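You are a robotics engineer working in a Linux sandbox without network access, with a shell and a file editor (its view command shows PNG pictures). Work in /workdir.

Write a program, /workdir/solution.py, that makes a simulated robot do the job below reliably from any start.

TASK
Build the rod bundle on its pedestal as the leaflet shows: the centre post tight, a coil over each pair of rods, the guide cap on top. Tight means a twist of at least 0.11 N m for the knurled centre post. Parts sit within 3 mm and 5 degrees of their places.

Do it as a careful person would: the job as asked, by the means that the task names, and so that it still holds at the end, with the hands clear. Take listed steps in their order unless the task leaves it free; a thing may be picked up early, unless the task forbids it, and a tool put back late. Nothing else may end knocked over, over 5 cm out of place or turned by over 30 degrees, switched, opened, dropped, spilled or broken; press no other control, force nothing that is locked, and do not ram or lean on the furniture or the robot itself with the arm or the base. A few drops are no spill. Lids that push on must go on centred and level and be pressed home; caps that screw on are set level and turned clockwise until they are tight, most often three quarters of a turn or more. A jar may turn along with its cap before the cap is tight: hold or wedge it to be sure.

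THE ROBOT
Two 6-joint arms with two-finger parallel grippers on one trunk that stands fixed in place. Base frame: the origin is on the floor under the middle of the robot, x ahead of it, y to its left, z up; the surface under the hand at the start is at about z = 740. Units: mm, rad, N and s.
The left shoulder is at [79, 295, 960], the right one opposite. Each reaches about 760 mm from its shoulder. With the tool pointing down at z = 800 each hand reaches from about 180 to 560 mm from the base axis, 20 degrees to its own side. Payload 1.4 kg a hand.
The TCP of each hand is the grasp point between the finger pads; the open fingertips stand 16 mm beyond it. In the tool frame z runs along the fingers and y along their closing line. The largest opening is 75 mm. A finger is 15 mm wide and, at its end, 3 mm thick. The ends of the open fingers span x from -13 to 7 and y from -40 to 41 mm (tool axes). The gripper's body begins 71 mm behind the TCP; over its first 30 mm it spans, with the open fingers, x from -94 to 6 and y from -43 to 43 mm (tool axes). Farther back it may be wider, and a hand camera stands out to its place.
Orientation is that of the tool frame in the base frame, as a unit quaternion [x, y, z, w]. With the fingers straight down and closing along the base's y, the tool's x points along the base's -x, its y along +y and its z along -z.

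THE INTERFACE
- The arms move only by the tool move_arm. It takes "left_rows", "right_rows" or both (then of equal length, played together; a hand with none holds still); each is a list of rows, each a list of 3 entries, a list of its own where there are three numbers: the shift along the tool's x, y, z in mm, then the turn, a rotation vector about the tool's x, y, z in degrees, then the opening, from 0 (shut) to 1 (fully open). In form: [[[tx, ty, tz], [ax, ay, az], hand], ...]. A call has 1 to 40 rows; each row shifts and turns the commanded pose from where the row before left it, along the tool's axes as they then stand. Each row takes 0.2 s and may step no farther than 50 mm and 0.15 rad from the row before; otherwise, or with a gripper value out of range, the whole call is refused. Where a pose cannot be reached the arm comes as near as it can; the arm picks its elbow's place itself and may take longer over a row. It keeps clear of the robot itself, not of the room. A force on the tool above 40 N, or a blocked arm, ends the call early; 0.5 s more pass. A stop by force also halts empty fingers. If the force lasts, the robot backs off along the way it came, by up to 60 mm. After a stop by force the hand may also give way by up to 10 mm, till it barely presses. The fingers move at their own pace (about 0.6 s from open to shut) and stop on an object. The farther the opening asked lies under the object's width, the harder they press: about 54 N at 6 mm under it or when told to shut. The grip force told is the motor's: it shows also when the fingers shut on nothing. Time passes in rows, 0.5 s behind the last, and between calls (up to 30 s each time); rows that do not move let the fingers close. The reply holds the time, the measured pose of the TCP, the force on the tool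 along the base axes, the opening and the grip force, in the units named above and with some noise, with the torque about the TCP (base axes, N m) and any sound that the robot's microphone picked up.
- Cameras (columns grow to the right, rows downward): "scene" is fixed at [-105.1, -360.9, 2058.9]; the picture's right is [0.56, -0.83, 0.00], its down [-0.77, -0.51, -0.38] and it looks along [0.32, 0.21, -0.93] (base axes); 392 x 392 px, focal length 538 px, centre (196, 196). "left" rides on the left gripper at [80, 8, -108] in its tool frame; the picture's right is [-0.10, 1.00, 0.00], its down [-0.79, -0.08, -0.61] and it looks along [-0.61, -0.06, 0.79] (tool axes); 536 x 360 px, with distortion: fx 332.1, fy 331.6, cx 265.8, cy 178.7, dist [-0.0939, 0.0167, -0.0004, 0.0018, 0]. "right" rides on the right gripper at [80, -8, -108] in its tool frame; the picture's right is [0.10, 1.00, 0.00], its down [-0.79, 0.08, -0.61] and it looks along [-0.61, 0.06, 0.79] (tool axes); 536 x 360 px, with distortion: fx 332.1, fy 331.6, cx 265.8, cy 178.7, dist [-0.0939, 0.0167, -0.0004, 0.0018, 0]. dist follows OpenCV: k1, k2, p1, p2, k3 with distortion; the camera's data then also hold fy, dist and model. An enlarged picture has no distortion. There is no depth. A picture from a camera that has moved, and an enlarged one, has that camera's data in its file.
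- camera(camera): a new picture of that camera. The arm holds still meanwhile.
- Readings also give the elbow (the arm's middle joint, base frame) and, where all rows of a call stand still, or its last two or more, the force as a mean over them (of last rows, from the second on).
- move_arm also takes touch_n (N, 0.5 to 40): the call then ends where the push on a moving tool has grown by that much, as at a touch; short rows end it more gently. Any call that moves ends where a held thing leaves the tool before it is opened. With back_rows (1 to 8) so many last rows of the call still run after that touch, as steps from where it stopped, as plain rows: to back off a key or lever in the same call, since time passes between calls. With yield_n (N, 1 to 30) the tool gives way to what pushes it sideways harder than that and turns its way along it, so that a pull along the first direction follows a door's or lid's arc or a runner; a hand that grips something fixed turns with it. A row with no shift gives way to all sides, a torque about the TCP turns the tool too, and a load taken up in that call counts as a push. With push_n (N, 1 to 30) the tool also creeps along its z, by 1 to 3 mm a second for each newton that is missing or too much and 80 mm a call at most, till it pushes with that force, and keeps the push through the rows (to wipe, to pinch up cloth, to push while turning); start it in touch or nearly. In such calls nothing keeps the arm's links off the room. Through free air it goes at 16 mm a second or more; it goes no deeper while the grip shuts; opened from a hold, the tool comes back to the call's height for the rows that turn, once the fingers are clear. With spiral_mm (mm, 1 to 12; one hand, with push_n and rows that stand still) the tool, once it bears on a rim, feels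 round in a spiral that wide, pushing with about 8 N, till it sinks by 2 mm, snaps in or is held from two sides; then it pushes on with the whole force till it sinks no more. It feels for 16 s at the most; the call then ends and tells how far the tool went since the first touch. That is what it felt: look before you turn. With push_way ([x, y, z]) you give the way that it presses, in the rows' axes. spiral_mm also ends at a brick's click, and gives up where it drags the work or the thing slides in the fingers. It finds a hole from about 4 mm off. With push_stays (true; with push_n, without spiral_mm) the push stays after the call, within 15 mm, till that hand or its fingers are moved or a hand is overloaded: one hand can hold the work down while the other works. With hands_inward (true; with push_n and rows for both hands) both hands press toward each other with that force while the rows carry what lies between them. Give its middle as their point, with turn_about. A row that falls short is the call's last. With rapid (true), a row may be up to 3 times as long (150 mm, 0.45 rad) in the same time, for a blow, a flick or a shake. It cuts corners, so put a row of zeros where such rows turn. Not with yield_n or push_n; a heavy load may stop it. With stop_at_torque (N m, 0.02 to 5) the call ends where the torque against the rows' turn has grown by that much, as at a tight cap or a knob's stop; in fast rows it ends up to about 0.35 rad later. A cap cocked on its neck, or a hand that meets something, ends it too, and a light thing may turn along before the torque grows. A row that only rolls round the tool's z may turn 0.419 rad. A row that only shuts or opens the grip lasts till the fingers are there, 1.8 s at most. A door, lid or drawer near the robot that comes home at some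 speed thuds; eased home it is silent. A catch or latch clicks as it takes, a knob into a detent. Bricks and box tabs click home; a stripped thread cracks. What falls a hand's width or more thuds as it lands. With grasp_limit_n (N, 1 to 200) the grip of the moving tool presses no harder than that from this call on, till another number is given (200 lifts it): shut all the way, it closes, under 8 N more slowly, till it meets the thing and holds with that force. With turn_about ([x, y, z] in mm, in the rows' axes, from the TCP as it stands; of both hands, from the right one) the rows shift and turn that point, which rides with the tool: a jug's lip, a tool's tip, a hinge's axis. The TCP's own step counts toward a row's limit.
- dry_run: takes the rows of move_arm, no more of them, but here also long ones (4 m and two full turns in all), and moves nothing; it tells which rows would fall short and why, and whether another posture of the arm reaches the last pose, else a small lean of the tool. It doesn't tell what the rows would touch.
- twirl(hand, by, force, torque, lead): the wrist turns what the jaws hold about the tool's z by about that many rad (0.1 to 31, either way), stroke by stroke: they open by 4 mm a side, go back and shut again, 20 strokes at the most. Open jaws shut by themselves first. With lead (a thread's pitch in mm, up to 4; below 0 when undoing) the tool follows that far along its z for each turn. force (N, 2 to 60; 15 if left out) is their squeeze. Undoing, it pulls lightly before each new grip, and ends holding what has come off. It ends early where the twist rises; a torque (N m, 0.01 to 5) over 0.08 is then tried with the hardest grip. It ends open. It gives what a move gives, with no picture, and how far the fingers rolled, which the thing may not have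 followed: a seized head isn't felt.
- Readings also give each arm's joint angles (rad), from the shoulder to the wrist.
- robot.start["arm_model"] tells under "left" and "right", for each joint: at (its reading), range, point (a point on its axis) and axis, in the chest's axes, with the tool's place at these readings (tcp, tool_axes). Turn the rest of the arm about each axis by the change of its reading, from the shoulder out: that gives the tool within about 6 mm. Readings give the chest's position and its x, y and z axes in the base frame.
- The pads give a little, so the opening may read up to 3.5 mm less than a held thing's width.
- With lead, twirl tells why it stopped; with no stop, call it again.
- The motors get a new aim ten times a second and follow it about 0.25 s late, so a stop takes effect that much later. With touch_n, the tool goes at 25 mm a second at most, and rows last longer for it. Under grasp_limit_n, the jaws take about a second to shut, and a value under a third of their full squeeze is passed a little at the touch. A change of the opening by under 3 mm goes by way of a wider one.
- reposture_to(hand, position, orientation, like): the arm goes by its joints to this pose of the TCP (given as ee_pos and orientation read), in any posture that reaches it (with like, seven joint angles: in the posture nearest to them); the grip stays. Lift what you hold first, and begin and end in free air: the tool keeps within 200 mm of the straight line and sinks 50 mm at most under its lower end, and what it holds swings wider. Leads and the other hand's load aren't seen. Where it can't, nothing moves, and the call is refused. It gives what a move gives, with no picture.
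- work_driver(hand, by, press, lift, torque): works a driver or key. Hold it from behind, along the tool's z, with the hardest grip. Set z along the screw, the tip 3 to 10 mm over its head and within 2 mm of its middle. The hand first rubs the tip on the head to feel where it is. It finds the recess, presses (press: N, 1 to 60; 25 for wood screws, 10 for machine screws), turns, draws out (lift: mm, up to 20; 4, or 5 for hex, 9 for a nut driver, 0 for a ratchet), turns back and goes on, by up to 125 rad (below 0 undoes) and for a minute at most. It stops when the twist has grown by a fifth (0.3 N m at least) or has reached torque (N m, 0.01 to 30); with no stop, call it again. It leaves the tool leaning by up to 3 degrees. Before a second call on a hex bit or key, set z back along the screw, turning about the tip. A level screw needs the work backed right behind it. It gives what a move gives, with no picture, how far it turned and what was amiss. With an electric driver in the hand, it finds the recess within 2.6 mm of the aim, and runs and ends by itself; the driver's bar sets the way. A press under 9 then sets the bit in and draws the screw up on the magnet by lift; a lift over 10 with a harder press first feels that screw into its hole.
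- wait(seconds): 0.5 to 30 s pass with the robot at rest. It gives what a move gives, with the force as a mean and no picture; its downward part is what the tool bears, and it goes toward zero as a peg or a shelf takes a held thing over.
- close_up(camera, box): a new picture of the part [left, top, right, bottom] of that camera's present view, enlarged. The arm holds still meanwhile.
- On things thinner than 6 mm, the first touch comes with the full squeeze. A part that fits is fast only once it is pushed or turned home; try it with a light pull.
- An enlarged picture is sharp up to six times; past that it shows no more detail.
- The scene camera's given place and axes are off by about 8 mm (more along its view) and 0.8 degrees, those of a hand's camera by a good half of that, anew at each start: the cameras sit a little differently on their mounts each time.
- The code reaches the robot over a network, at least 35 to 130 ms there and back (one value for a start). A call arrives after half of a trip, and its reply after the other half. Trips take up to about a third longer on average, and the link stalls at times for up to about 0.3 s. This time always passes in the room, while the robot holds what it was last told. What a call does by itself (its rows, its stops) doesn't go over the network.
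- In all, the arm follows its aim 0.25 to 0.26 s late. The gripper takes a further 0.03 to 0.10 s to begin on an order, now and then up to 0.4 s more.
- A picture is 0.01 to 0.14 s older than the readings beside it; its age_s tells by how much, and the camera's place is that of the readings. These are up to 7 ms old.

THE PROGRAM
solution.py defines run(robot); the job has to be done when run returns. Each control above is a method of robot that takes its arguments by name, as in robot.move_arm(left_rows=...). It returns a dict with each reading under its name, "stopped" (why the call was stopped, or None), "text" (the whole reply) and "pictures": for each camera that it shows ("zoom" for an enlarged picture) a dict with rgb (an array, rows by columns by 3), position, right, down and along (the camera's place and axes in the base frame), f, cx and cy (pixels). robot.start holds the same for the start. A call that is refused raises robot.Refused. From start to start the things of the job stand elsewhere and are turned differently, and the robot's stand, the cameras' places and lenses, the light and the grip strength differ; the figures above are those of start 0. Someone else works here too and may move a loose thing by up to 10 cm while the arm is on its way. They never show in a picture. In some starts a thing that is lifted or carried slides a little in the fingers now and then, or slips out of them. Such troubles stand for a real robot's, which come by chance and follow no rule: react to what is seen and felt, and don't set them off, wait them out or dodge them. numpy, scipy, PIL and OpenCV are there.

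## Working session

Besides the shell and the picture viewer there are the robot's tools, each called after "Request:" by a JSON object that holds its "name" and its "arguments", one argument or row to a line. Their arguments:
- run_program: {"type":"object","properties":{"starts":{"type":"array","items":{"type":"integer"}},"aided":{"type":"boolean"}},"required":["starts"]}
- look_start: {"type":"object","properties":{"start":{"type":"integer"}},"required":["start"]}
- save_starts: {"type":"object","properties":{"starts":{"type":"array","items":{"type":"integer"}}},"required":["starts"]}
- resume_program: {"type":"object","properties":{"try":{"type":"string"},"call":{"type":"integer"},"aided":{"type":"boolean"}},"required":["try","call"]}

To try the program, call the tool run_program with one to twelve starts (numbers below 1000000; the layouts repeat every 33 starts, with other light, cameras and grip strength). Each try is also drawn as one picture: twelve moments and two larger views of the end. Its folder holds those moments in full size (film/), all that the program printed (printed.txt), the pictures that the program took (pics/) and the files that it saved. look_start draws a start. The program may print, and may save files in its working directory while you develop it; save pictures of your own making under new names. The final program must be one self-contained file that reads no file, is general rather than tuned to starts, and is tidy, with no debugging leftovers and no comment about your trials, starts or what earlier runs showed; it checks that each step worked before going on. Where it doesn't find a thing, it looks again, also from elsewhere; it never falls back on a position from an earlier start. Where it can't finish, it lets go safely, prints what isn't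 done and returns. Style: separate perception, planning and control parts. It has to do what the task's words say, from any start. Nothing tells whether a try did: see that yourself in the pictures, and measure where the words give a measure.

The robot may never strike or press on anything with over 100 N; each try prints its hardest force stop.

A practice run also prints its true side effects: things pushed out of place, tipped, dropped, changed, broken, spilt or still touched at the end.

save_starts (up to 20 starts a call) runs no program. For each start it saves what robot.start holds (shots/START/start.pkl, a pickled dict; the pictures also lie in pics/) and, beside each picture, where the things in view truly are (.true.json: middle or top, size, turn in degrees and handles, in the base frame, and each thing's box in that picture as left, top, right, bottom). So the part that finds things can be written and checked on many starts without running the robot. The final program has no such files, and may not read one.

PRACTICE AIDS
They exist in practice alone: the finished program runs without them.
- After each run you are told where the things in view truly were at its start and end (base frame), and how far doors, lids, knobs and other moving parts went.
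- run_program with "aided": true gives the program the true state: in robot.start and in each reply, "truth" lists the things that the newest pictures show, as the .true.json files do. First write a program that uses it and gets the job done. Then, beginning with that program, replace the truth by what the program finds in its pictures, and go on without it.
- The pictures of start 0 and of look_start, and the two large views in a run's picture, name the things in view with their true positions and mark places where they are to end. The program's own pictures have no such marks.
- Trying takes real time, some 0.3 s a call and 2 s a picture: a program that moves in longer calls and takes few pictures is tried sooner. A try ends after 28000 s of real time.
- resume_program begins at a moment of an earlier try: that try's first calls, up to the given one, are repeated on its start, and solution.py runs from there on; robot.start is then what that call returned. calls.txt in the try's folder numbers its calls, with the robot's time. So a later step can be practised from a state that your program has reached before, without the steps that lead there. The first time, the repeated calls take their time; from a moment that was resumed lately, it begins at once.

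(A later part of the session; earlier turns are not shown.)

View /workdir/v/a.png

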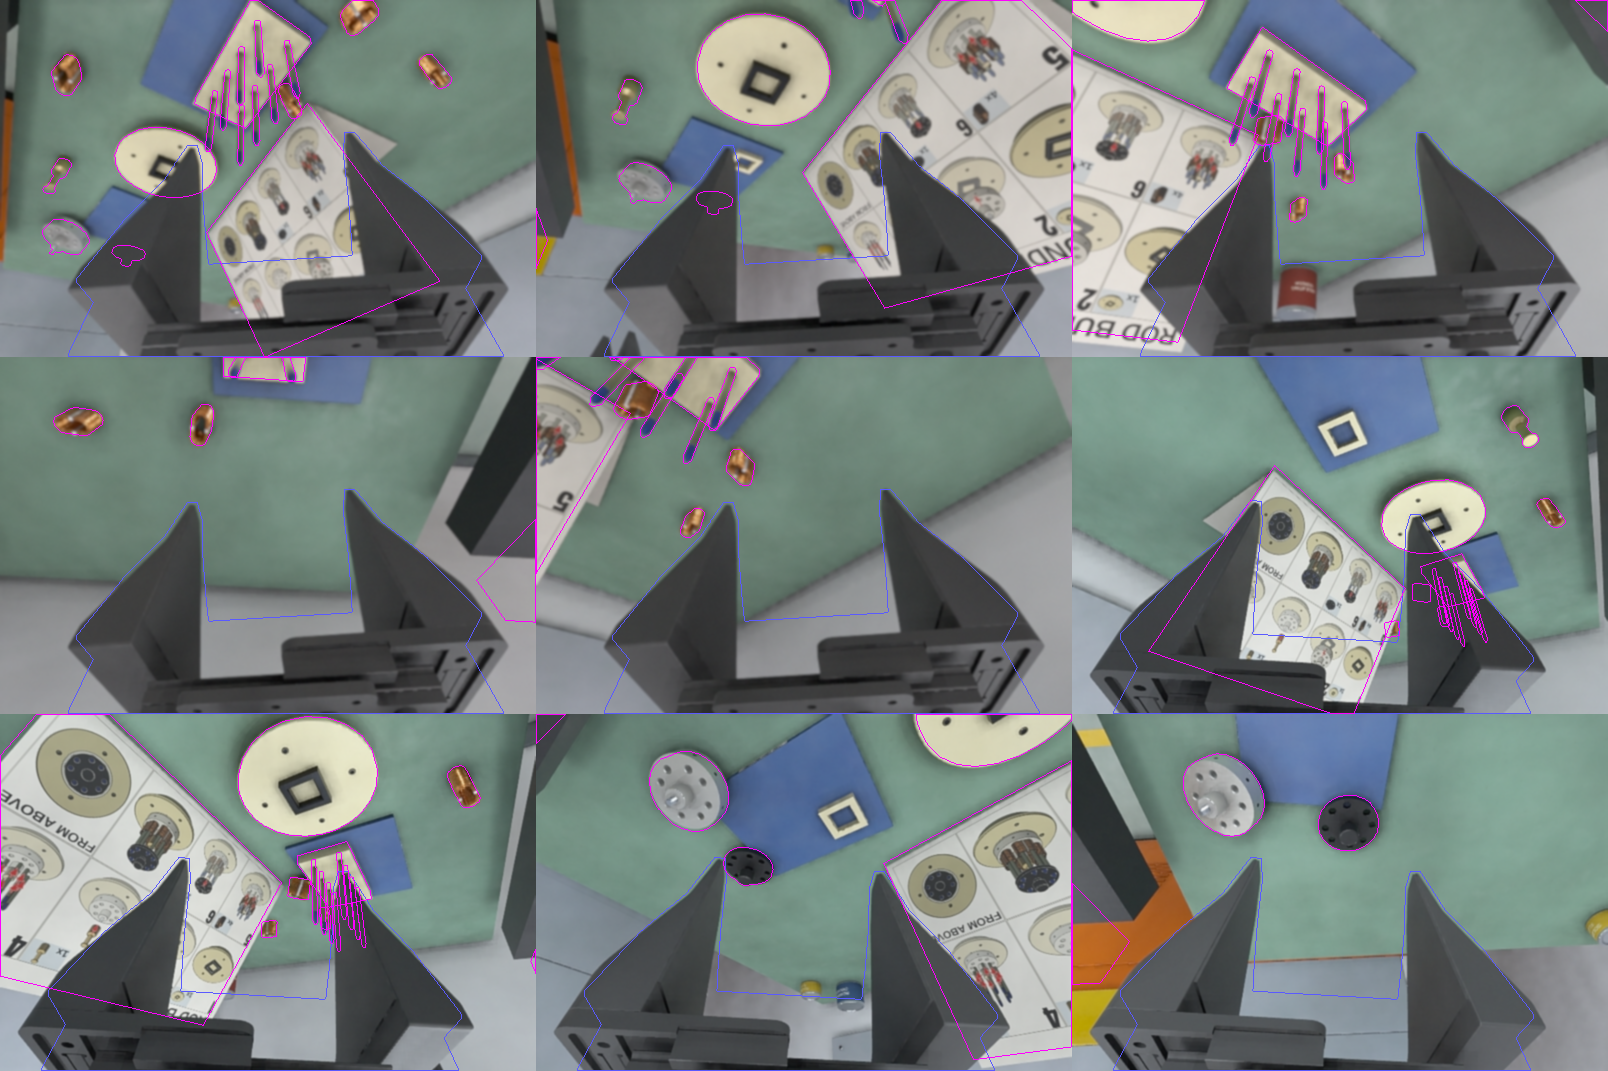

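```bash
cd /workdir && wc -l src/*.py dev/*.py && cat src/a_geometry.py src/b_shapes.py
```

```text
   105 src/a_geometry.py
   345 src/b_shapes.py
   128 src/c_robot.py
   134 src/d_vision.py
   203 src/e_finding.py
   148 src/f_planning.py
   143 src/g_control.py
    93 src/h_job.py
    10 dev/a1.py
     8 dev/a2.py
    61 dev/base.py
    41 dev/c1.py
    33 dev/c2.py
     4 dev/c3.py
    11 dev/c4.py
    21 dev/e2.py
    29 dev/e3.py
    31 dev/e4.py
    13 dev/e5.py
    23 dev/e6.py
    86 dev/fit.py
    11 dev/g1.py
    49 dev/g2.py
    35 dev/g3.py
    19 dev/g4.py
    12 dev/g5.py
    42 dev/hooks.py
    19 dev/k0.py
     7 dev/k1.py
    33 dev/kin.py
    43 dev/lib.py
    11 dev/m1.py
    17 dev/t1.py
    24 dev/t2.py
    16 dev/t3.py
    29 dev/t4.py
    11 dev/t5.py
    28 dev/t6.py
    14 dev/t7.py
  2090 total
"""Builds the rod bundle on its pedestal: collar, centre post, eight rods, four coils, guide cap.

The file has six parts: geometry, models of the things and of the robot, perception, planning,
control, and the job itself.  Lengths are in mm, angles in rad, poses are 4 x 4 matrices.
"""
from copy import copy
from dataclasses import dataclass, replace

import cv2
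import numpy as np
from scipy.optimize import least_squares
from scipy.spatial.transform import Rotation

# =====================================================================================
# Geometry
# =====================================================================================
DEG = np.pi / 180
UP = np.array([0.0, 0.0, 1.0])
TABLE_Z = 740.0


def pose(R, p=(0, 0, 0)):
    R, p = np.asarray(R, float), np.asarray(p, float)
    T = np.zeros(np.broadcast_shapes(R.shape[:-2], p.shape[:-1]) + (4, 4))
    T[..., :3, :3], T[..., :3, 3], T[..., 3, 3] = R, p, 1
    return T


def shift(p):
    return pose(np.eye(3), p)


def rise(height):
    return shift(np.multiply.outer(height, UP))


def turn(axis, angle):
    i, j = {"x": (1, 2), "y": (2, 0), "z": (0, 1)}[axis]
    T = np.zeros(np.shape(angle) + (4, 4)) + np.eye(4)
    T[..., i, i] = T[..., j, j] = np.cos(angle)
    T[..., j, i], T[..., i, j] = np.sin(angle), -np.sin(angle)
    return T


def inverse(T):
    R = np.swapaxes(T[..., :3, :3], -1, -2)
    return pose(R, -(R @ T[..., :3, 3:])[..., 0])


def apply(T, P):
    """Points P (..., 3) carried by one pose, or points (n, 3) carried by each of many poses."""
    moved = np.asarray(P, float) @ np.swapaxes(T[..., :3, :3], -1, -2)
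    return moved + (T[:3, 3] if T.ndim == 2 else T[..., None, :3, 3])


def twist(x):
    """The pose for a shift x[:3] and a rotation vector x[3:]."""
    return pose(Rotation.from_rotvec(x[..., 3:]).as_matrix(), x[..., :3])


def untwist(T):
    return np.concatenate([T[..., :3, 3], Rotation.from_matrix(T[..., :3, :3]).as_rotvec()], -1)


def unit(v):
    v = np.asarray(v, float)
    return v / (np.linalg.norm(v, axis=-1, keepdims=True) + 1e-12)


def distance(a, b):
    return np.linalg.norm(np.subtract(a, b), axis=-1)


def angle_between(a, b):
    return np.arccos(np.clip((unit(a) * unit(b)).sum(-1), -1, 1))


def aligning(a, b):
    """The smallest rotation that takes direction a to direction b."""
    return twist(np.r_[0, 0, 0, unit(np.cross(a, b)) * angle_between(a, b)])


def turned_about(T, rotation, point):
    return shift(point) @ rotation @ shift(-np.asarray(point)) @ T


def spread(T, mm, degrees, frame=None):
    """Covariance of a twist of T, from deviations along and about the axes of another frame.

    Without a frame, these are the world's axes at T's origin."""
    between = inverse(T) @ (shift(T[:3, 3]) if frame is None else frame)
    R = between[:3, :3]
    A = np.block([[R, np.cross(between[:3, 3], R.T).T], [np.zeros((3, 3)), R]])
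    A = A * np.r_[np.ones(3) * mm, np.ones(3) * degrees * DEG]
    return A @ A.T


def grid(*axes):
    """All combinations of the given values, one flat array for each."""
    return [a.ravel() for a in np.meshgrid(*axes, indexing="ij")]


def hand_down(yaw, pitch):
    """Fingers down, then leaning by pitch toward the direction yaw; the camera is on the other side."""
    return turn("z", yaw) @ turn("y", np.pi - pitch)


# =====================================================================================
# Models of the things
# =====================================================================================
# An edge sample is a row of nine numbers: the point, the outward normal of the plane through the
# edge and the eye, and the way the colour changes outward (zero where any change will do).
ANY, BRIGHTER, LESS_RED, LESS_BLUE = np.array([(0, 0, 0), (1 / 3, 1 / 3, 1 / 3), (-0.7, 0.7, 0), (0.5, 0.5, -1)])


def edge_samples(P, tangent, outward, eye, change):
    normal = unit(np.cross(tangent, P - eye))
    normal *= np.where((normal * outward).sum(-1) < 0, -1, 1)[:, None]
    return np.c_[P, normal, np.tile(change, (len(P), 1))]


def circle(radius, centre, count):
    a = (np.arange(count) + 0.5) * 2 * np.pi / count
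    return np.c_[np.cos(a), np.sin(a), 0 * a] * radius + centre


def ring_edge(radius, centre, count, eye, change=ANY, outward=None):
    radial = circle(1, (0, 0, 0), count)
    return edge_samples(radial * radius + centre, np.cross(UP, radial),
                        radial if outward is None else outward, eye, change)


def line_edge(a, b, outward, count, eye, change=ANY):
    return edge_samples(np.linspace(a, b, count + 2)[1:-1], np.subtract(b, a), np.array(outward), eye, change)


def flank_edges(cone, eye, count, change=ANY, centre=(0, 0, 0)):
    """The two outlines of a cone (r0, z0, r1, z1) along z."""
    r0, z0, r1, z1 = cone
    x, y, z = eye - centre
    cosine = (r0 + (r1 - r0) / (z1 - z0) * (z - z0)) / (np.hypot(x, y) + 1e-9)
    edges = [np.zeros((0, 9))]
    for side in (1, -1) if abs(cosine) < 0.95 else ():
        a = np.arctan2(y, x) + side * np.arccos(cosine)
        out = np.array([np.cos(a), np.sin(a), 0])
        edges.append(line_edge(out * r0 + UP * z0 + centre, out * r1 + UP * z1 + centre, out, count, eye, change))
    return np.vstack(edges)


def box_edges(centre, half, eye, count, change):
    """The outline of a box."""
    edges = []
    for along, (u, v) in enumerate(((1, 2), (0, 2), (0, 1))):
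        for a, b in ((1, 1), (1, -1), (-1, 1), (-1, -1)):
            out = a * np.eye(3)[u] + b * np.eye(3)[v]
            middle, reach = centre + out * half, np.eye(3)[along] * half
            if ((eye - middle)[u] * a > 0) != ((eye - middle)[v] * b > 0):
                edges.append(line_edge(middle - reach, middle + reach, out, count, eye, change))
    return np.vstack(edges)


def joined_distance(*outside):
    """Signed distance to the common part of solids whose faces meet squarely."""
    outside = np.array(outside)
    return np.linalg.norm(np.maximum(outside, 0), axis=0) + np.minimum(outside.max(0), 0)


def box_distance(P, centre, half):
    return joined_distance(*np.moveaxis(abs(P - centre) - half, -1, 0))


def box_corners(centre, half):
    return np.stack(grid(*[(-1, 1)] * 3), -1) * half + centre


def resting(yaws, tilts=(0,), headings=(0,)):
    yaw, tilt, heading = grid(yaws, tilts, headings)
    return turn("z", heading * DEG) @ turn("y", tilt * DEG) @ turn("z", yaw * DEG)


# The holes for the rods, pair by pair, and the middles of the pairs.
PAIR_RADIUS, PAIR_HALF = 28.37, 9.77
QUARTERS = turn("z", np.arange(4) * np.pi / 2)
HOLES = apply(QUARTERS, [(PAIR_RADIUS, -PAIR_HALF, 0), (PAIR_RADIUS, PAIR_HALF, 0)]).reshape(8, 3)


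class Shape:
    """A kind of thing in its own frame.  By default it is a stack of cones along z."""

    name = colour = ""
    cones = rims = ()
    postures = resting((0,))      # how it is mostly found
    upsets = np.zeros((0, 4, 4))  # how else it may have come to rest
    spins = (0,)                  # turns about z that the outline doesn't tell apart
    blur = 0.05                   # how far its edges may lie from the model's

    def __init__(self):
        self.pieces = self.convex_pieces()
        self.corners = np.vstack(self.pieces)
        self.middle = (self.corners.min(0) + self.corners.max(0)) / 2
        self.size = 2 * distance(self.corners, self.middle).max()

    def convex_pieces(self):
        return [np.vstack([circle(r0, UP * z0, 24), circle(r1, UP * z1, 24)]) for r0, z0, r1, z1 in self.cones]

    def standing(self, posture, floor):
        """The pose in this posture that has its middle over the origin and its lowest point at floor."""
        T = posture @ shift(-self.middle)
        return rise(floor - apply(T, self.corners)[:, 2].min()) @ T

    def spheres(self, T):
        """Small spheres over the surface, for the thing at pose T."""
        points = np.vstack([circle(np.interp(z, (z0, z1), (r0, r1)), UP * z, int(4 + r0 / 1.5))
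                            for r0, z0, r1, z1 in self.cones for z in np.linspace(z0, z1, int(2 + (z1 - z0) / 9))])
        return np.c_[apply(T, points), np.full(len(points), 0.5)]

    def distance(self, P):
        r, z = np.hypot(P[..., 0], P[..., 1]), P[..., 2]
        return np.min([joined_distance(r - np.interp(z, (z0, z1), (r0, r1)), np.maximum(z0 - z, z - z1))
                       for r0, z0, r1, z1 in self.cones], axis=0)

    def edges(self, eye):
        edges = [ring_edge(r, UP * z, int(16 + 1.5 * r), eye) for r, z in self.rims]
        edges += [flank_edges(cone, eye, int((cone[3] - cone[1]) / 3)) for cone in self.cones]
        return np.vstack(edges)


class Pedestal(Shape):
    """Origin in the middle of the plate's top."""

    name, colour = "pedestal", "cream"
    RADIUS, PLATE, HEIGHT = 82.0, 8.0, 32.0
    SOCKET, SOCKET_HEIGHT, BORE, SCREW, SCREW_AT = 24.25, 10.0, 15.55, 3.9, 56.3
    cones = ((RADIUS, -PLATE, RADIUS, 0),)
    spins = range(-45, 45, 15)

    def convex_pieces(self):
        return super().convex_pieces() + [circle(60, -UP * self.HEIGHT, 12)]

    def socket(self):
        return UP * self.SOCKET_HEIGHT / 2, np.array([self.SOCKET, self.SOCKET, self.SOCKET_HEIGHT / 2])

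    def distance(self, P):
        plate = joined_distance(np.hypot(P[..., 0], P[..., 1]) - self.RADIUS, P[..., 2])
        hollow = self.BORE - abs(P[..., :2]).max(-1)
        return np.minimum(plate, np.maximum(box_distance(P, *self.socket()), hollow))

    def edges(self, eye):
        top = ring_edge(self.RADIUS, (0, 0, 0), 100, eye)
        under = ring_edge(self.RADIUS, -UP * self.PLATE, 100, eye)
        facing = (top[:, :3] * (eye - top[:, :3])).sum(1) > 0
        edges = [top[~facing], under[facing], box_edges(*self.socket(), eye, 10, BRIGHTER)]
        for Q in QUARTERS:
            edges.append(ring_edge(self.SCREW, Q[:3, 0] * self.SCREW_AT, 12, eye, BRIGHTER))
            edges.append(line_edge(*apply(Q, [(self.BORE, -self.BORE, 0), (self.BORE, self.BORE, 0)]),
                                   -Q[:3, 0], 6, eye, BRIGHTER))
        return np.vstack(edges)


class Rack(Shape):
    """The block that the rods stand in; origin in the middle of its top."""

    name, colour = "rack", "cream"
    HALF = np.array([42.0, 78.0, 9.0])
    HOLE, DEPTH = 4.7, 16.0
    PLACES = np.stack(grid((-22.0,  22.0), (-57.0, -19.0, 19.0, 57.0), (0.0,)), -1)
    postures = resting(range(-90, 90, 10))

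    def convex_pieces(self):
        return [box_corners(-UP * self.HALF, self.HALF)]

    def distance(self, P):
        return box_distance(P, -UP * self.HALF, self.HALF)

    def edges(self, eye):
        return box_edges(-UP * self.HALF, self.HALF, eye, 16, ANY)


class Leaflet(Shape):
    """The leaning sheet with the room under it; origin in the middle of its lower edge."""

    name, colour = "leaflet", "white"
    WIDTH, LENGTH, SLOPE = 420.0, 297.0, unit((0.5, 0, 0.866))

    def sheet(self, across, up):
        return np.outer(across, (0, 1, 0)) + np.outer(up, self.SLOPE)

    def convex_pieces(self):
        return [self.sheet(*grid((-self.WIDTH / 2, self.WIDTH / 2), (0, self.LENGTH)))]

    def distance(self, P):
        return joined_distance(P @ np.cross(self.SLOPE, (0, 1, 0)), abs(P[..., 1]) - self.WIDTH / 2,
                               P[..., 2] - self.LENGTH * self.SLOPE[2], P[..., 0] - 200)


class Collar(Shape):
    """Origin in the middle of the disc's top.  The square foot counts as round."""

    name, colour = "collar", "white"
    DISC, FOOT, HUB, STUD, HOLE = 24.0, 9.0, 20.0, 32.0, 5.0
    cones = ((14, -DISC - FOOT, 14, -DISC), (44, -DISC, 44, 0), (12, 0, 12, HUB), (4, HUB, 4, STUD))
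    rims = ((44, 0), (44, -DISC), (12, HUB), (3, STUD))
    postures = np.vstack([resting((0,)), resting((0,), (15,), range(0, 360, 60))])
    upsets = resting((0,), (90, 144), range(0, 360, 20))
    spins = range(-45, 45, 9)

    def edges(self, eye):
        return np.vstack([super().edges(eye)] + [ring_edge(self.HOLE, c, 12, eye, BRIGHTER) for c in HOLES])


class Cap(Shape):
    """Origin in the middle of the disc's top."""

    name, colour = "cap", "black"
    DISC, HOLE = 8.0, 5.0
    cones = ((39, -DISC, 39, 0), (7, 0, 7, 9.5), (12, 9.5, 12, 24.5), (12, 24.5, 10.5, 26))
    rims = ((39, 0), (39, -DISC), (12, 9.5), (10.5, 26))
    postures = np.vstack([resting((0,)), resting((0,), (10,), range(0, 360, 90))])
    upsets = resting((0,), (137, 180), range(0, 360, 20))
    spins = range(-45, 45, 9)

    def edges(self, eye):
        return np.vstack([super().edges(eye)] + [ring_edge(self.HOLE, c, 12, eye) for c in HOLES])


class Post(Shape):
    """Origin in the middle of the underside."""

    name, colour = "post", "brass"
    LENGTH = 64.0
    cones = ((11, 0, 11, 26), (11, 26, 5, 30), (5, 30, 5, 61), (8, 61, 8, LENGTH))
    rims = ((11, 0), (11, 26), (8, 61), (8, LENGTH - 0.7))
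    postures = np.vstack([resting((0,)), resting((0,), (60, 94), range(0, 360, 15))])


class Rod(Shape):
    """Origin in the middle of the lower end; the blue nose is at the top."""

    name, colour = "rod", "rod"
    RADIUS, LENGTH, NOSE, TAPER, TIP = 3.7, 120.0, 100.0, 113.0, 1.5
    cones = ((RADIUS, 0, RADIUS, TAPER), (RADIUS, TAPER, TIP, LENGTH))
    upsets = resting((0,), (75, 90), range(0, 360, 6))
    blur = 0.15

    def edges(self, eye):
        return np.vstack([flank_edges((self.RADIUS, 0, self.RADIUS, self.NOSE), eye, 24),
                          flank_edges((self.RADIUS, self.NOSE, self.RADIUS, self.TAPER), eye, 5, LESS_BLUE),
                          flank_edges((self.RADIUS, self.TAPER, self.TIP, self.LENGTH), eye, 4, LESS_BLUE),
                          ring_edge(self.TIP, UP * self.LENGTH, 12, eye, LESS_BLUE, UP),
                          ring_edge(self.RADIUS, UP * self.NOSE, 20, eye, LESS_BLUE, -UP),
                          ring_edge(self.RADIUS, (0, 0, 0), 24, eye)])


class Coil(Shape):
    """A flat tube along z, wide along y; origin in its middle."""

    name, colour = "coil", "copper"
    OUTER, INNER, HALF = 9.75, 6.0, 17.0
    postures = np.vstack([resting(range(0, 180, 12)), resting((0,), (90,), range(0, 180, 12))])
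    upsets = resting((90,), (90,), range(0, 180, 12))
    blur = 0.3

    def outline(self, radius, z):
        ring = circle(radius, UP * z, 24)
        return ring + np.outer(np.sign(ring[:, 1]), (0, PAIR_HALF, 0))

    def convex_pieces(self):
        return [np.vstack([self.outline(self.OUTER, z) for z in (-self.HALF, self.HALF)])]

    def spheres(self, T):
        points = np.vstack([self.outline(self.OUTER, z)[::2] for z in np.linspace(-self.HALF, self.HALF, 4)])
        return np.c_[apply(T, points), np.full(len(points), 0.5)]

    def distance(self, P):
        r = np.hypot(P[..., 0], np.maximum(abs(P[..., 1]) - PAIR_HALF, 0))
        return joined_distance(np.maximum(r - self.OUTER, self.INNER - r), abs(P[..., 2]) - self.HALF)

    def rim(self, radius, z, eye, change):
        edges = []
        for side in (1, -1):
            end = ring_edge(radius, (0, side * PAIR_HALF, z), 28, eye, change)
            edges += [end[side * end[:, 1] > PAIR_HALF],
                      line_edge((side * radius, -PAIR_HALF, z), (side * radius, PAIR_HALF, z), (side, 0, 0), 8,
                                eye, change)]
        return np.vstack(edges)

    def edges(self, eye):
        edges = []
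        for side in (1, -1):
            rim = self.rim(self.OUTER, side * self.HALF, eye, LESS_RED)
            behind = rim[:, None, :3] + unit(rim[:, :3] - eye)[:, None] * [[1], [3], [6]]
            flanks = flank_edges((self.OUTER, -self.HALF, self.OUTER, self.HALF), eye, 10, LESS_RED,
                                 (0, side * PAIR_HALF, 0))
            edges += [rim[(self.distance(behind) > -0.15).all(1)], flanks[side * flanks[:, 1] > PAIR_HALF]]
        return np.vstack(edges + [self.rim(self.INNER, np.sign(eye[2]) * self.HALF, eye, BRIGHTER)])


class Fingertips(Shape):
    """The outlines of the two finger ends as the hand's own camera sees them, in the tool's frame."""

    def __init__(self, opening):
        self.opening = opening
        super().__init__()

    def convex_pieces(self):
        return [box_corners(UP * 8, (6, self.opening / 2, 8))]

    def distance(self, P):
        return np.ones(P.shape[:-1])

    def edges(self, eye):
        (z0, back0, front0, thick0), (z1, back1, front1, thick1) = Gripper.CUTS[:2]
        edges = []
        for side in (1, -1):
            pad = side * self.opening / 2
            tip = (front0, pad + side * thick0, z0)
            x0, x1 = (back0, back1) if side * (pad - eye[1]) > 0 else (front0, front1)
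            edges += [line_edge((front0, pad, z0), tip, UP, 4, eye, BRIGHTER),
                      line_edge(tip, (front1, pad + side * thick1, z1), (0, side, 0), 10, eye, BRIGHTER),
                      line_edge((x0, pad, z0), (x1, pad, z1), (0, -side, 0), 10, eye, BRIGHTER)]
        return np.vstack(edges)


PEDESTAL, RACK, LEAFLET = Pedestal(), Rack(), Leaflet()
COLLAR, POST, ROD, COIL, CAP = Collar(), Post(), Rod(), Coil(), Cap()


@dataclass(eq=False)
class Thing:
    """One thing with its pose, the covariance of a twist of that pose, and how well it matched a picture."""

    shape: Shape
    pose: np.ndarray
    cov: np.ndarray = None
    score: float = 0.0
    fitted: bool = False

    @property
    def middle(self):
        return apply(self.pose, self.shape.middle)

    @property
    def tilt(self):
        return angle_between(self.pose[:3, 2], UP)

    def pieces(self):
        return [apply(self.pose, piece) for piece in self.shape.pieces]

    def distance(self, P):
        return self.shape.distance(apply(inverse(self.pose), P))
```

```bash
cd /workdir && cat src/c_robot.py src/d_vision.py
```

```text
# =====================================================================================
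# Model of the robot
# =====================================================================================
class Kinematics:
    """One arm: the ideal linkage that the readings follow, and the true one as calibrated."""

    SHOULDER, UPPER_ARM, FOREARM, WRIST, TCP = 20.0, 264.0, (-60.0, 0.0, 245.0), 74.0, (44.0, 0.0, 166.3)
    LOW = np.array([-2.58, -1.53, 0.36, -1.53, 0.04, -2.05])
    HIGH = np.array([3.01, 2.05, 3.05, 1.53, 3.10, 2.05])
    MASSES = ((1, 1.2, (0, 0, 132)), (2, 0.9, (-50, 0, 120)), (3, 0.45, (0, 0, 50)),
              (4, 0.35, (0, 0, 20)), (5, 0.7, (10, 0, 70)))
    # Expected size of the errors: joint offsets, sag per N m, place of the base, place of the tool.
    ERROR_SIZE = np.r_[[2.5 * DEG] * 6, np.array([0.01, 0.15, 0.2, 0.6, 0.6, 0.6]) * DEG,
                       12, 4, 5, np.array([0.4, 1.2, 0.1]) * DEG, [1.5] * 3, [0.5 * DEG] * 3]

    def __init__(self, side):
        self.sign = 1.0 if side == "right" else -1.0
        self.base = np.array([60.0, -300.0 * self.sign, 960.0])
        self.errors = np.zeros(24)

    def links(self, q):
        """Frames of the six links and of the tool."""
        q = np.moveaxis(q, -1, 0)
        frames = [shift(self.base) @ turn("z", self.sign * q[0])]
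        for offset, joint in (((self.SHOULDER, 0, 0), turn("y", q[1])),
                              ((0, 0, self.UPPER_ARM), turn("y", q[2])),
                              (self.FOREARM, turn("y", q[3])),
                              ((0, 0, self.WRIST), turn("x", self.sign * (q[4] - np.pi / 2))),
                              ((0, 0, 0), turn("z", self.sign * q[5])),
                              (self.TCP, np.eye(4))):
            frames.append(frames[-1] @ shift(offset) @ joint)
        return frames

    def ideal_tool(self, q):
        return self.links(q)[-1]

    def ideal_joints(self, T):
        """Joint angles for a pose of the ideal linkage; out of reach, the elbow comes out straight."""
        wrist = T[..., :3, 3] - T[..., :3, :3] @ self.TCP - self.base
        swing = np.arctan2(wrist[..., 1], wrist[..., 0])
        R = turn("z", -swing) @ T
        pitch = (np.arctan2(R[..., 0, 2], R[..., 2, 2]) + 1) % (2 * np.pi) - 1
        lean = -np.arcsin(np.clip(R[..., 1, 2], -1, 1))
        roll = np.arctan2(R[..., 1, 0], R[..., 1, 1])
        x = np.hypot(wrist[..., 0], wrist[..., 1]) - self.SHOULDER - self.WRIST * np.sin(pitch)
        z = wrist[..., 2] - self.WRIST * np.cos(pitch)
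        a, b = self.UPPER_ARM, np.linalg.norm(self.FOREARM)
        bend = np.arccos(np.clip((x * x + z * z - a * a - b * b) / (2 * a * b), -1, 1))
        shoulder = np.arctan2(x, z) - np.arctan2(b * np.sin(bend), a + b * np.cos(bend))
        elbow = bend + np.arctan2(-self.FOREARM[0], self.FOREARM[2])
        return np.stack([self.sign * swing, shoulder, elbow, pitch - shoulder - elbow,
                         np.pi / 2 + self.sign * lean, self.sign * roll], -1)

    def gravity_torque(self, q):
        frames, torque = self.links(q), np.zeros(np.shape(q))
        for link, mass, centre in self.MASSES:
            place = frames[link][..., :3, :] @ np.r_[centre, 1]
            for joint, axis, sign in ((1, 1, 1), (2, 1, 1), (3, 1, 1), (4, 0, self.sign), (5, 2, self.sign)):
                if joint <= link:
                    moment = np.cross(place - frames[joint][..., :3, 3], -9.81e-3 * mass * UP)
                    torque[..., joint] += sign * (moment * frames[joint][..., :3, axis]).sum(-1)
        return torque

    def _ends(self):
        return turned_about(np.eye(4), twist(self.errors[12:18]), self.base), twist(self.errors[18:])

    def tool(self, q, torque=None):
        """Where the tool truly is at these readings."""
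        torque = self.gravity_torque(q) if torque is None else torque
        base, tool = self._ends()
        return base @ self.ideal_tool(q + self.errors[:6] + self.errors[6:12] * torque) @ tool

    def joints(self, T):
        """The readings at which the tool truly is at T."""
        base, tool = self._ends()
        q = self.ideal_joints(inverse(base) @ T @ inverse(tool)) - self.errors[:6]
        return q - self.errors[6:12] * self.gravity_torque(q)

    def margin(self, q):
        """How far the joints are from their limits and the elbow from being straight."""
        stretched = q[..., 2] + self.errors[2] - self.LOW[2]
        return np.minimum(np.minimum(q - self.LOW, self.HIGH - q).min(-1), stretched)


class Gripper:
    """The hand in the tool's frame: convex pieces for what it hides, spheres for what it may touch."""

    FULL = 75.0
    # Cuts through a finger: z, least x, greatest x, thickness.
    CUTS = np.array([(16, -3.7, 7, 2.85), (0, -17.8, 7.5, 5.35), (-12, -34, 7.5, 7.4), (-22, -51, 7.5, 11.5),
                     (-35, -94, 7.5, 16.5), (-58, -94, 7.5, 22)])

    def __init__(self, camera_place):
        finger = []
        for z in np.r_[16:-23:-3.8, -29:-59:-7]:
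            low, high, thick = (np.interp(-z, -self.CUTS[:, 0], self.CUTS[:, k]) for k in (1, 2, 3))
            radius = min(thick / 2, 5.5)
            along = np.linspace(low + radius, high - radius, int((high - low) / max(3.5, 1.5 * radius)) + 1)
            finger += [(x, y, z, radius) for x in along for y in {radius, thick - radius}]
        self.finger = np.array(finger)
        body = [(x, y, z, 14) for x in np.linspace(-82, -5, 6) for y in np.linspace(-36, 36, 6) for z in (-72, -88)]
        body += [(-44, 0, z, 33) for z in (-105, -130, -155)]
        body += [(*(camera_place + (4, 0, -6)), 23)]
        body += [(*p, 12) for p in np.linspace(camera_place + (0, 0, -12), (-10, 0, -110), 7)]
        self.body = np.array(body)

    def spheres(self, opening):
        finger = self.finger + (0, opening / 2, 0, 0)
        return np.vstack([finger, finger * (1, -1, 1, 1), self.body])

    def pieces(self, opening):
        pieces = [np.array([(x, y, z) for x in (-95, 8) for y in (-50, 50) for z in (-56, -95)])]
        for side in (1, -1):
            for cuts in zip(self.CUTS, self.CUTS[1:]):
                pieces.append(np.array([(x, side * (opening / 2 + y), z) for z, low, high, thick in cuts
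                                        for x in (low, high) for y in (0, thick)]))
        return pieces


def arm_spheres(kinematics, q):
    """Spheres around the forearm and the wrist, for each row of joint angles."""
    frames = kinematics.links(q)
    along = [(2, (-60, 0, z), 40) for z in (0, 60, 120, 180, 245)] + [(3, (0, 0, 35), 42), (4, (0, 0, 0), 42)]
    centres = np.stack([frames[link][..., :3, :] @ np.r_[p, 1] for link, p, _ in along], -2)
    radii = np.broadcast_to([[r] for *_, r in along], centres.shape[:-1] + (1,))
    return np.concatenate([centres, radii], -1)


# =====================================================================================
# Perception: pictures and the fitting of shapes to them
# =====================================================================================
def camera_pose(picture):
    axes = np.array([picture["right"], picture["down"], picture["along"]]).T
    return pose(Rotation.from_matrix(axes).as_matrix(), picture["position"])


class View:
    """An undistorted picture, the pose of its camera, and which of its pixels are hidden."""

    def __init__(self, picture, camera):
        self.image = cv2.GaussianBlur(picture["rgb"].astype(np.float32), (0, 0), 0.8)
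        self.focal, self.centre = picture["f"], np.array([picture["cx"], picture["cy"]]) - 0.5
        self.camera = camera
        self.hidden = np.zeros(self.image.shape[:2], np.uint8)

    @property
    def eye(self):
        return self.camera[:3, 3]

    def project(self, P):
        local = apply(inverse(self.camera), P)
        return local[..., :2] / np.maximum(local[..., 2:], 1) * self.focal + self.centre

    def rays(self, pixels):
        flat = (np.asarray(pixels, float) - self.centre) / self.focal
        return unit(np.concatenate([flat, np.ones(flat.shape[:-1] + (1,))], -1)) @ self.camera[:3, :3].T

    def at_height(self, pixels, z):
        rays = self.rays(pixels)
        return self.eye + rays * (z - self.eye[2]) / np.minimum(rays[..., 2:], -1e-3)

    def scale(self, point):
        """Pixels per mm at a point."""
        return self.focal / max(apply(inverse(self.camera), point)[2], 1)

    def silhouette(self, pieces):
        mask = np.zeros_like(self.hidden)
        for piece in pieces:
            outline = cv2.convexHull(np.int32(np.clip(self.project(piece), -2e4, 2e4) * 16))
            cv2.fillConvexPoly(mask, outline, 1, shift=4)
        return mask

    def without(self, pieces, border=2):
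        """The same view, with what these convex pieces cover counted as hidden."""
        other = copy(self)
        other.hidden = self.hidden | cv2.dilate(self.silhouette(pieces), np.ones((2 * border + 1,) * 2, np.uint8))
        return other

    def patch(self, layer, point, mm, pixels):
        """A small square view around a point, and a layer of this picture as it lies in that view."""
        other, factor = copy(self), pixels / (mm * self.scale(point))
        offset = pixels / 2 - self.project(point) * factor
        other.focal, other.centre = self.focal * factor, self.centre * factor + offset
        other.hidden = np.zeros((pixels, pixels), np.uint8)
        smooth = cv2.GaussianBlur(np.float32(layer), (0, 0), 0.4 / factor)
        return other, cv2.warpAffine(smooth, np.c_[np.eye(2) * factor, offset], (pixels, pixels))

    def lookup(self, layer, pixels, outside=0):
        x, y = np.moveaxis(np.rint(pixels).astype(int), -1, 0)
        rows, columns = layer.shape
        inside = (x > 2) & (x < columns - 3) & (y > 2) & (y < rows - 3)
        return np.where(inside, layer[y.clip(0, rows - 1), x.clip(0, columns - 1)], outside)

    def shows(self, P):
        return self.lookup(self.hidden, self.project(P), 1) == 0


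def visible_edges(view, shape, T):
    eye = apply(inverse(T), view.eye)
    edges = shape.edges(eye)
    edges = edges[view.shows(apply(T, edges[:, :3]))]
    steps = np.r_[0.7, 1.5, 2.5, 4, 6, 8:60:3.0][:, None]
    toward_eye = edges[:, None, :3] + unit(eye - edges[:, :3])[:, None] * steps
    return edges[(shape.distance(toward_eye) > -0.12).all(1)]


def match_edges(view, T, edges, window):
    """Seeks each edge along its normal in the picture; gives the place, the normal and a weight."""
    pixels = view.project(apply(T, edges[:, :3]))
    normal = unit((edges[:, 3:6] @ (inverse(view.camera) @ T)[:3, :3].T)[:, :2])
    offsets = np.arange(-window - 1, window + 1.01, 0.5)
    across = pixels[:, None] + normal[:, None] * offsets[:, None]
    along = normal[:, None, ::-1] * (-1.5, 1.5)
    profile = sum(cv2.remap(view.image, np.float32(across + k * along), None, cv2.INTER_CUBIC,
                            borderMode=cv2.BORDER_REPLICATE) for k in (-1, 0, 1)) / 3
    slope, offsets = profile[:, 2:] - profile[:, :-2], offsets[1:-1]
    strength = np.where(edges[:, 6:].any(1)[:, None], np.einsum("nkc,nc->nk", slope, edges[:, 6:]),
                        np.linalg.norm(slope, axis=2) / 1.7)
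    before, middle, after = strength[:, :-2], strength[:, 1:-1], strength[:, 2:]
    peaks = np.where((middle >= after) & (middle > before), np.maximum(middle, 0), 0)
    best = np.arange(len(edges)), np.argmax(np.sqrt(peaks) * np.exp(-0.5 * (offsets[1:-1] / window) ** 2), 1)
    refinement = 0.25 * (before - after)[best] / np.minimum((before - 2 * middle + after)[best], -1e-6)
    found = pixels + normal * (offsets[1:-1][best[1]] + refinement.clip(-0.5, 0.5))[:, None]
    return found, normal, np.where(peaks[best] > 1.2, np.minimum(peaks[best] / 4, 1), 0)


def fit_edges(view, thing):
    """The thing as this view shows it: its edges fitted to the picture, under its pose as a prior.

    The score is the share of its edges that were found.  A seventh unknown takes up the blur that
    makes all outlines look a little wider or narrower."""
    shape, T, swell = thing.shape, thing.pose, 0.0
    scale = view.scale(apply(T, shape.middle))
    prior = np.zeros((7, 7))
    prior[:6, :6], prior[6, 6] = np.linalg.inv(thing.cov), (0.25 + shape.blur * scale) ** -2
    doubt = np.sqrt(np.trace(thing.cov[:3, :3]) / 3 + np.trace(thing.cov[3:, 3:]) / 3 * (shape.size / 4) ** 2)
    widest = np.clip(2 * doubt * scale, 4, np.clip(shape.size * scale / 12, 4, 22))
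    for window in np.r_[np.geomspace(widest, 2, 3 + int(widest / 5)), 2]:
        edges = visible_edges(view, shape, T)
        if len(edges) < 12:
            return Thing(shape, thing.pose, thing.cov)
        found, normal, weight = match_edges(view, T, edges, window)
        for tolerance in np.maximum(window / np.array([1, 1.75, 2.5]), 0.8):
            to_camera = inverse(view.camera) @ T
            P = apply(to_camera, edges[:, :3])
            error = ((found - view.project(apply(T, edges[:, :3]))) * normal).sum(1) - swell
            slope = np.c_[normal, -(normal * P[:, :2]).sum(1) / P[:, 2]] * view.focal / P[:, 2:] @ to_camera[:3, :3]
            J = np.c_[slope, np.cross(edges[:, :3], slope), np.ones(len(P))]
            w = weight / (1 + (error / tolerance) ** 2) ** 2 / tolerance ** 2
            information = J.T @ (J * w[:, None]) + prior
            so_far = np.r_[untwist(inverse(thing.pose) @ T), swell]
            step = np.linalg.solve(information, J.T @ (w * error) - prior @ so_far)
            T, swell = T @ twist(step[:6]), swell + step[6]
    score = np.mean((weight > 0.3) & (abs(error) < 1.2))
    return Thing(shape, T, np.linalg.inv(information)[:6, :6], float(score))


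def refit(view, thing, mm=0.7, degrees=0.5):
    """The thing as a further view shows it, given that it may seem to have moved by so much."""
    return fit_edges(view, Thing(thing.shape, thing.pose, thing.cov + spread(thing.pose, mm, degrees)))
```

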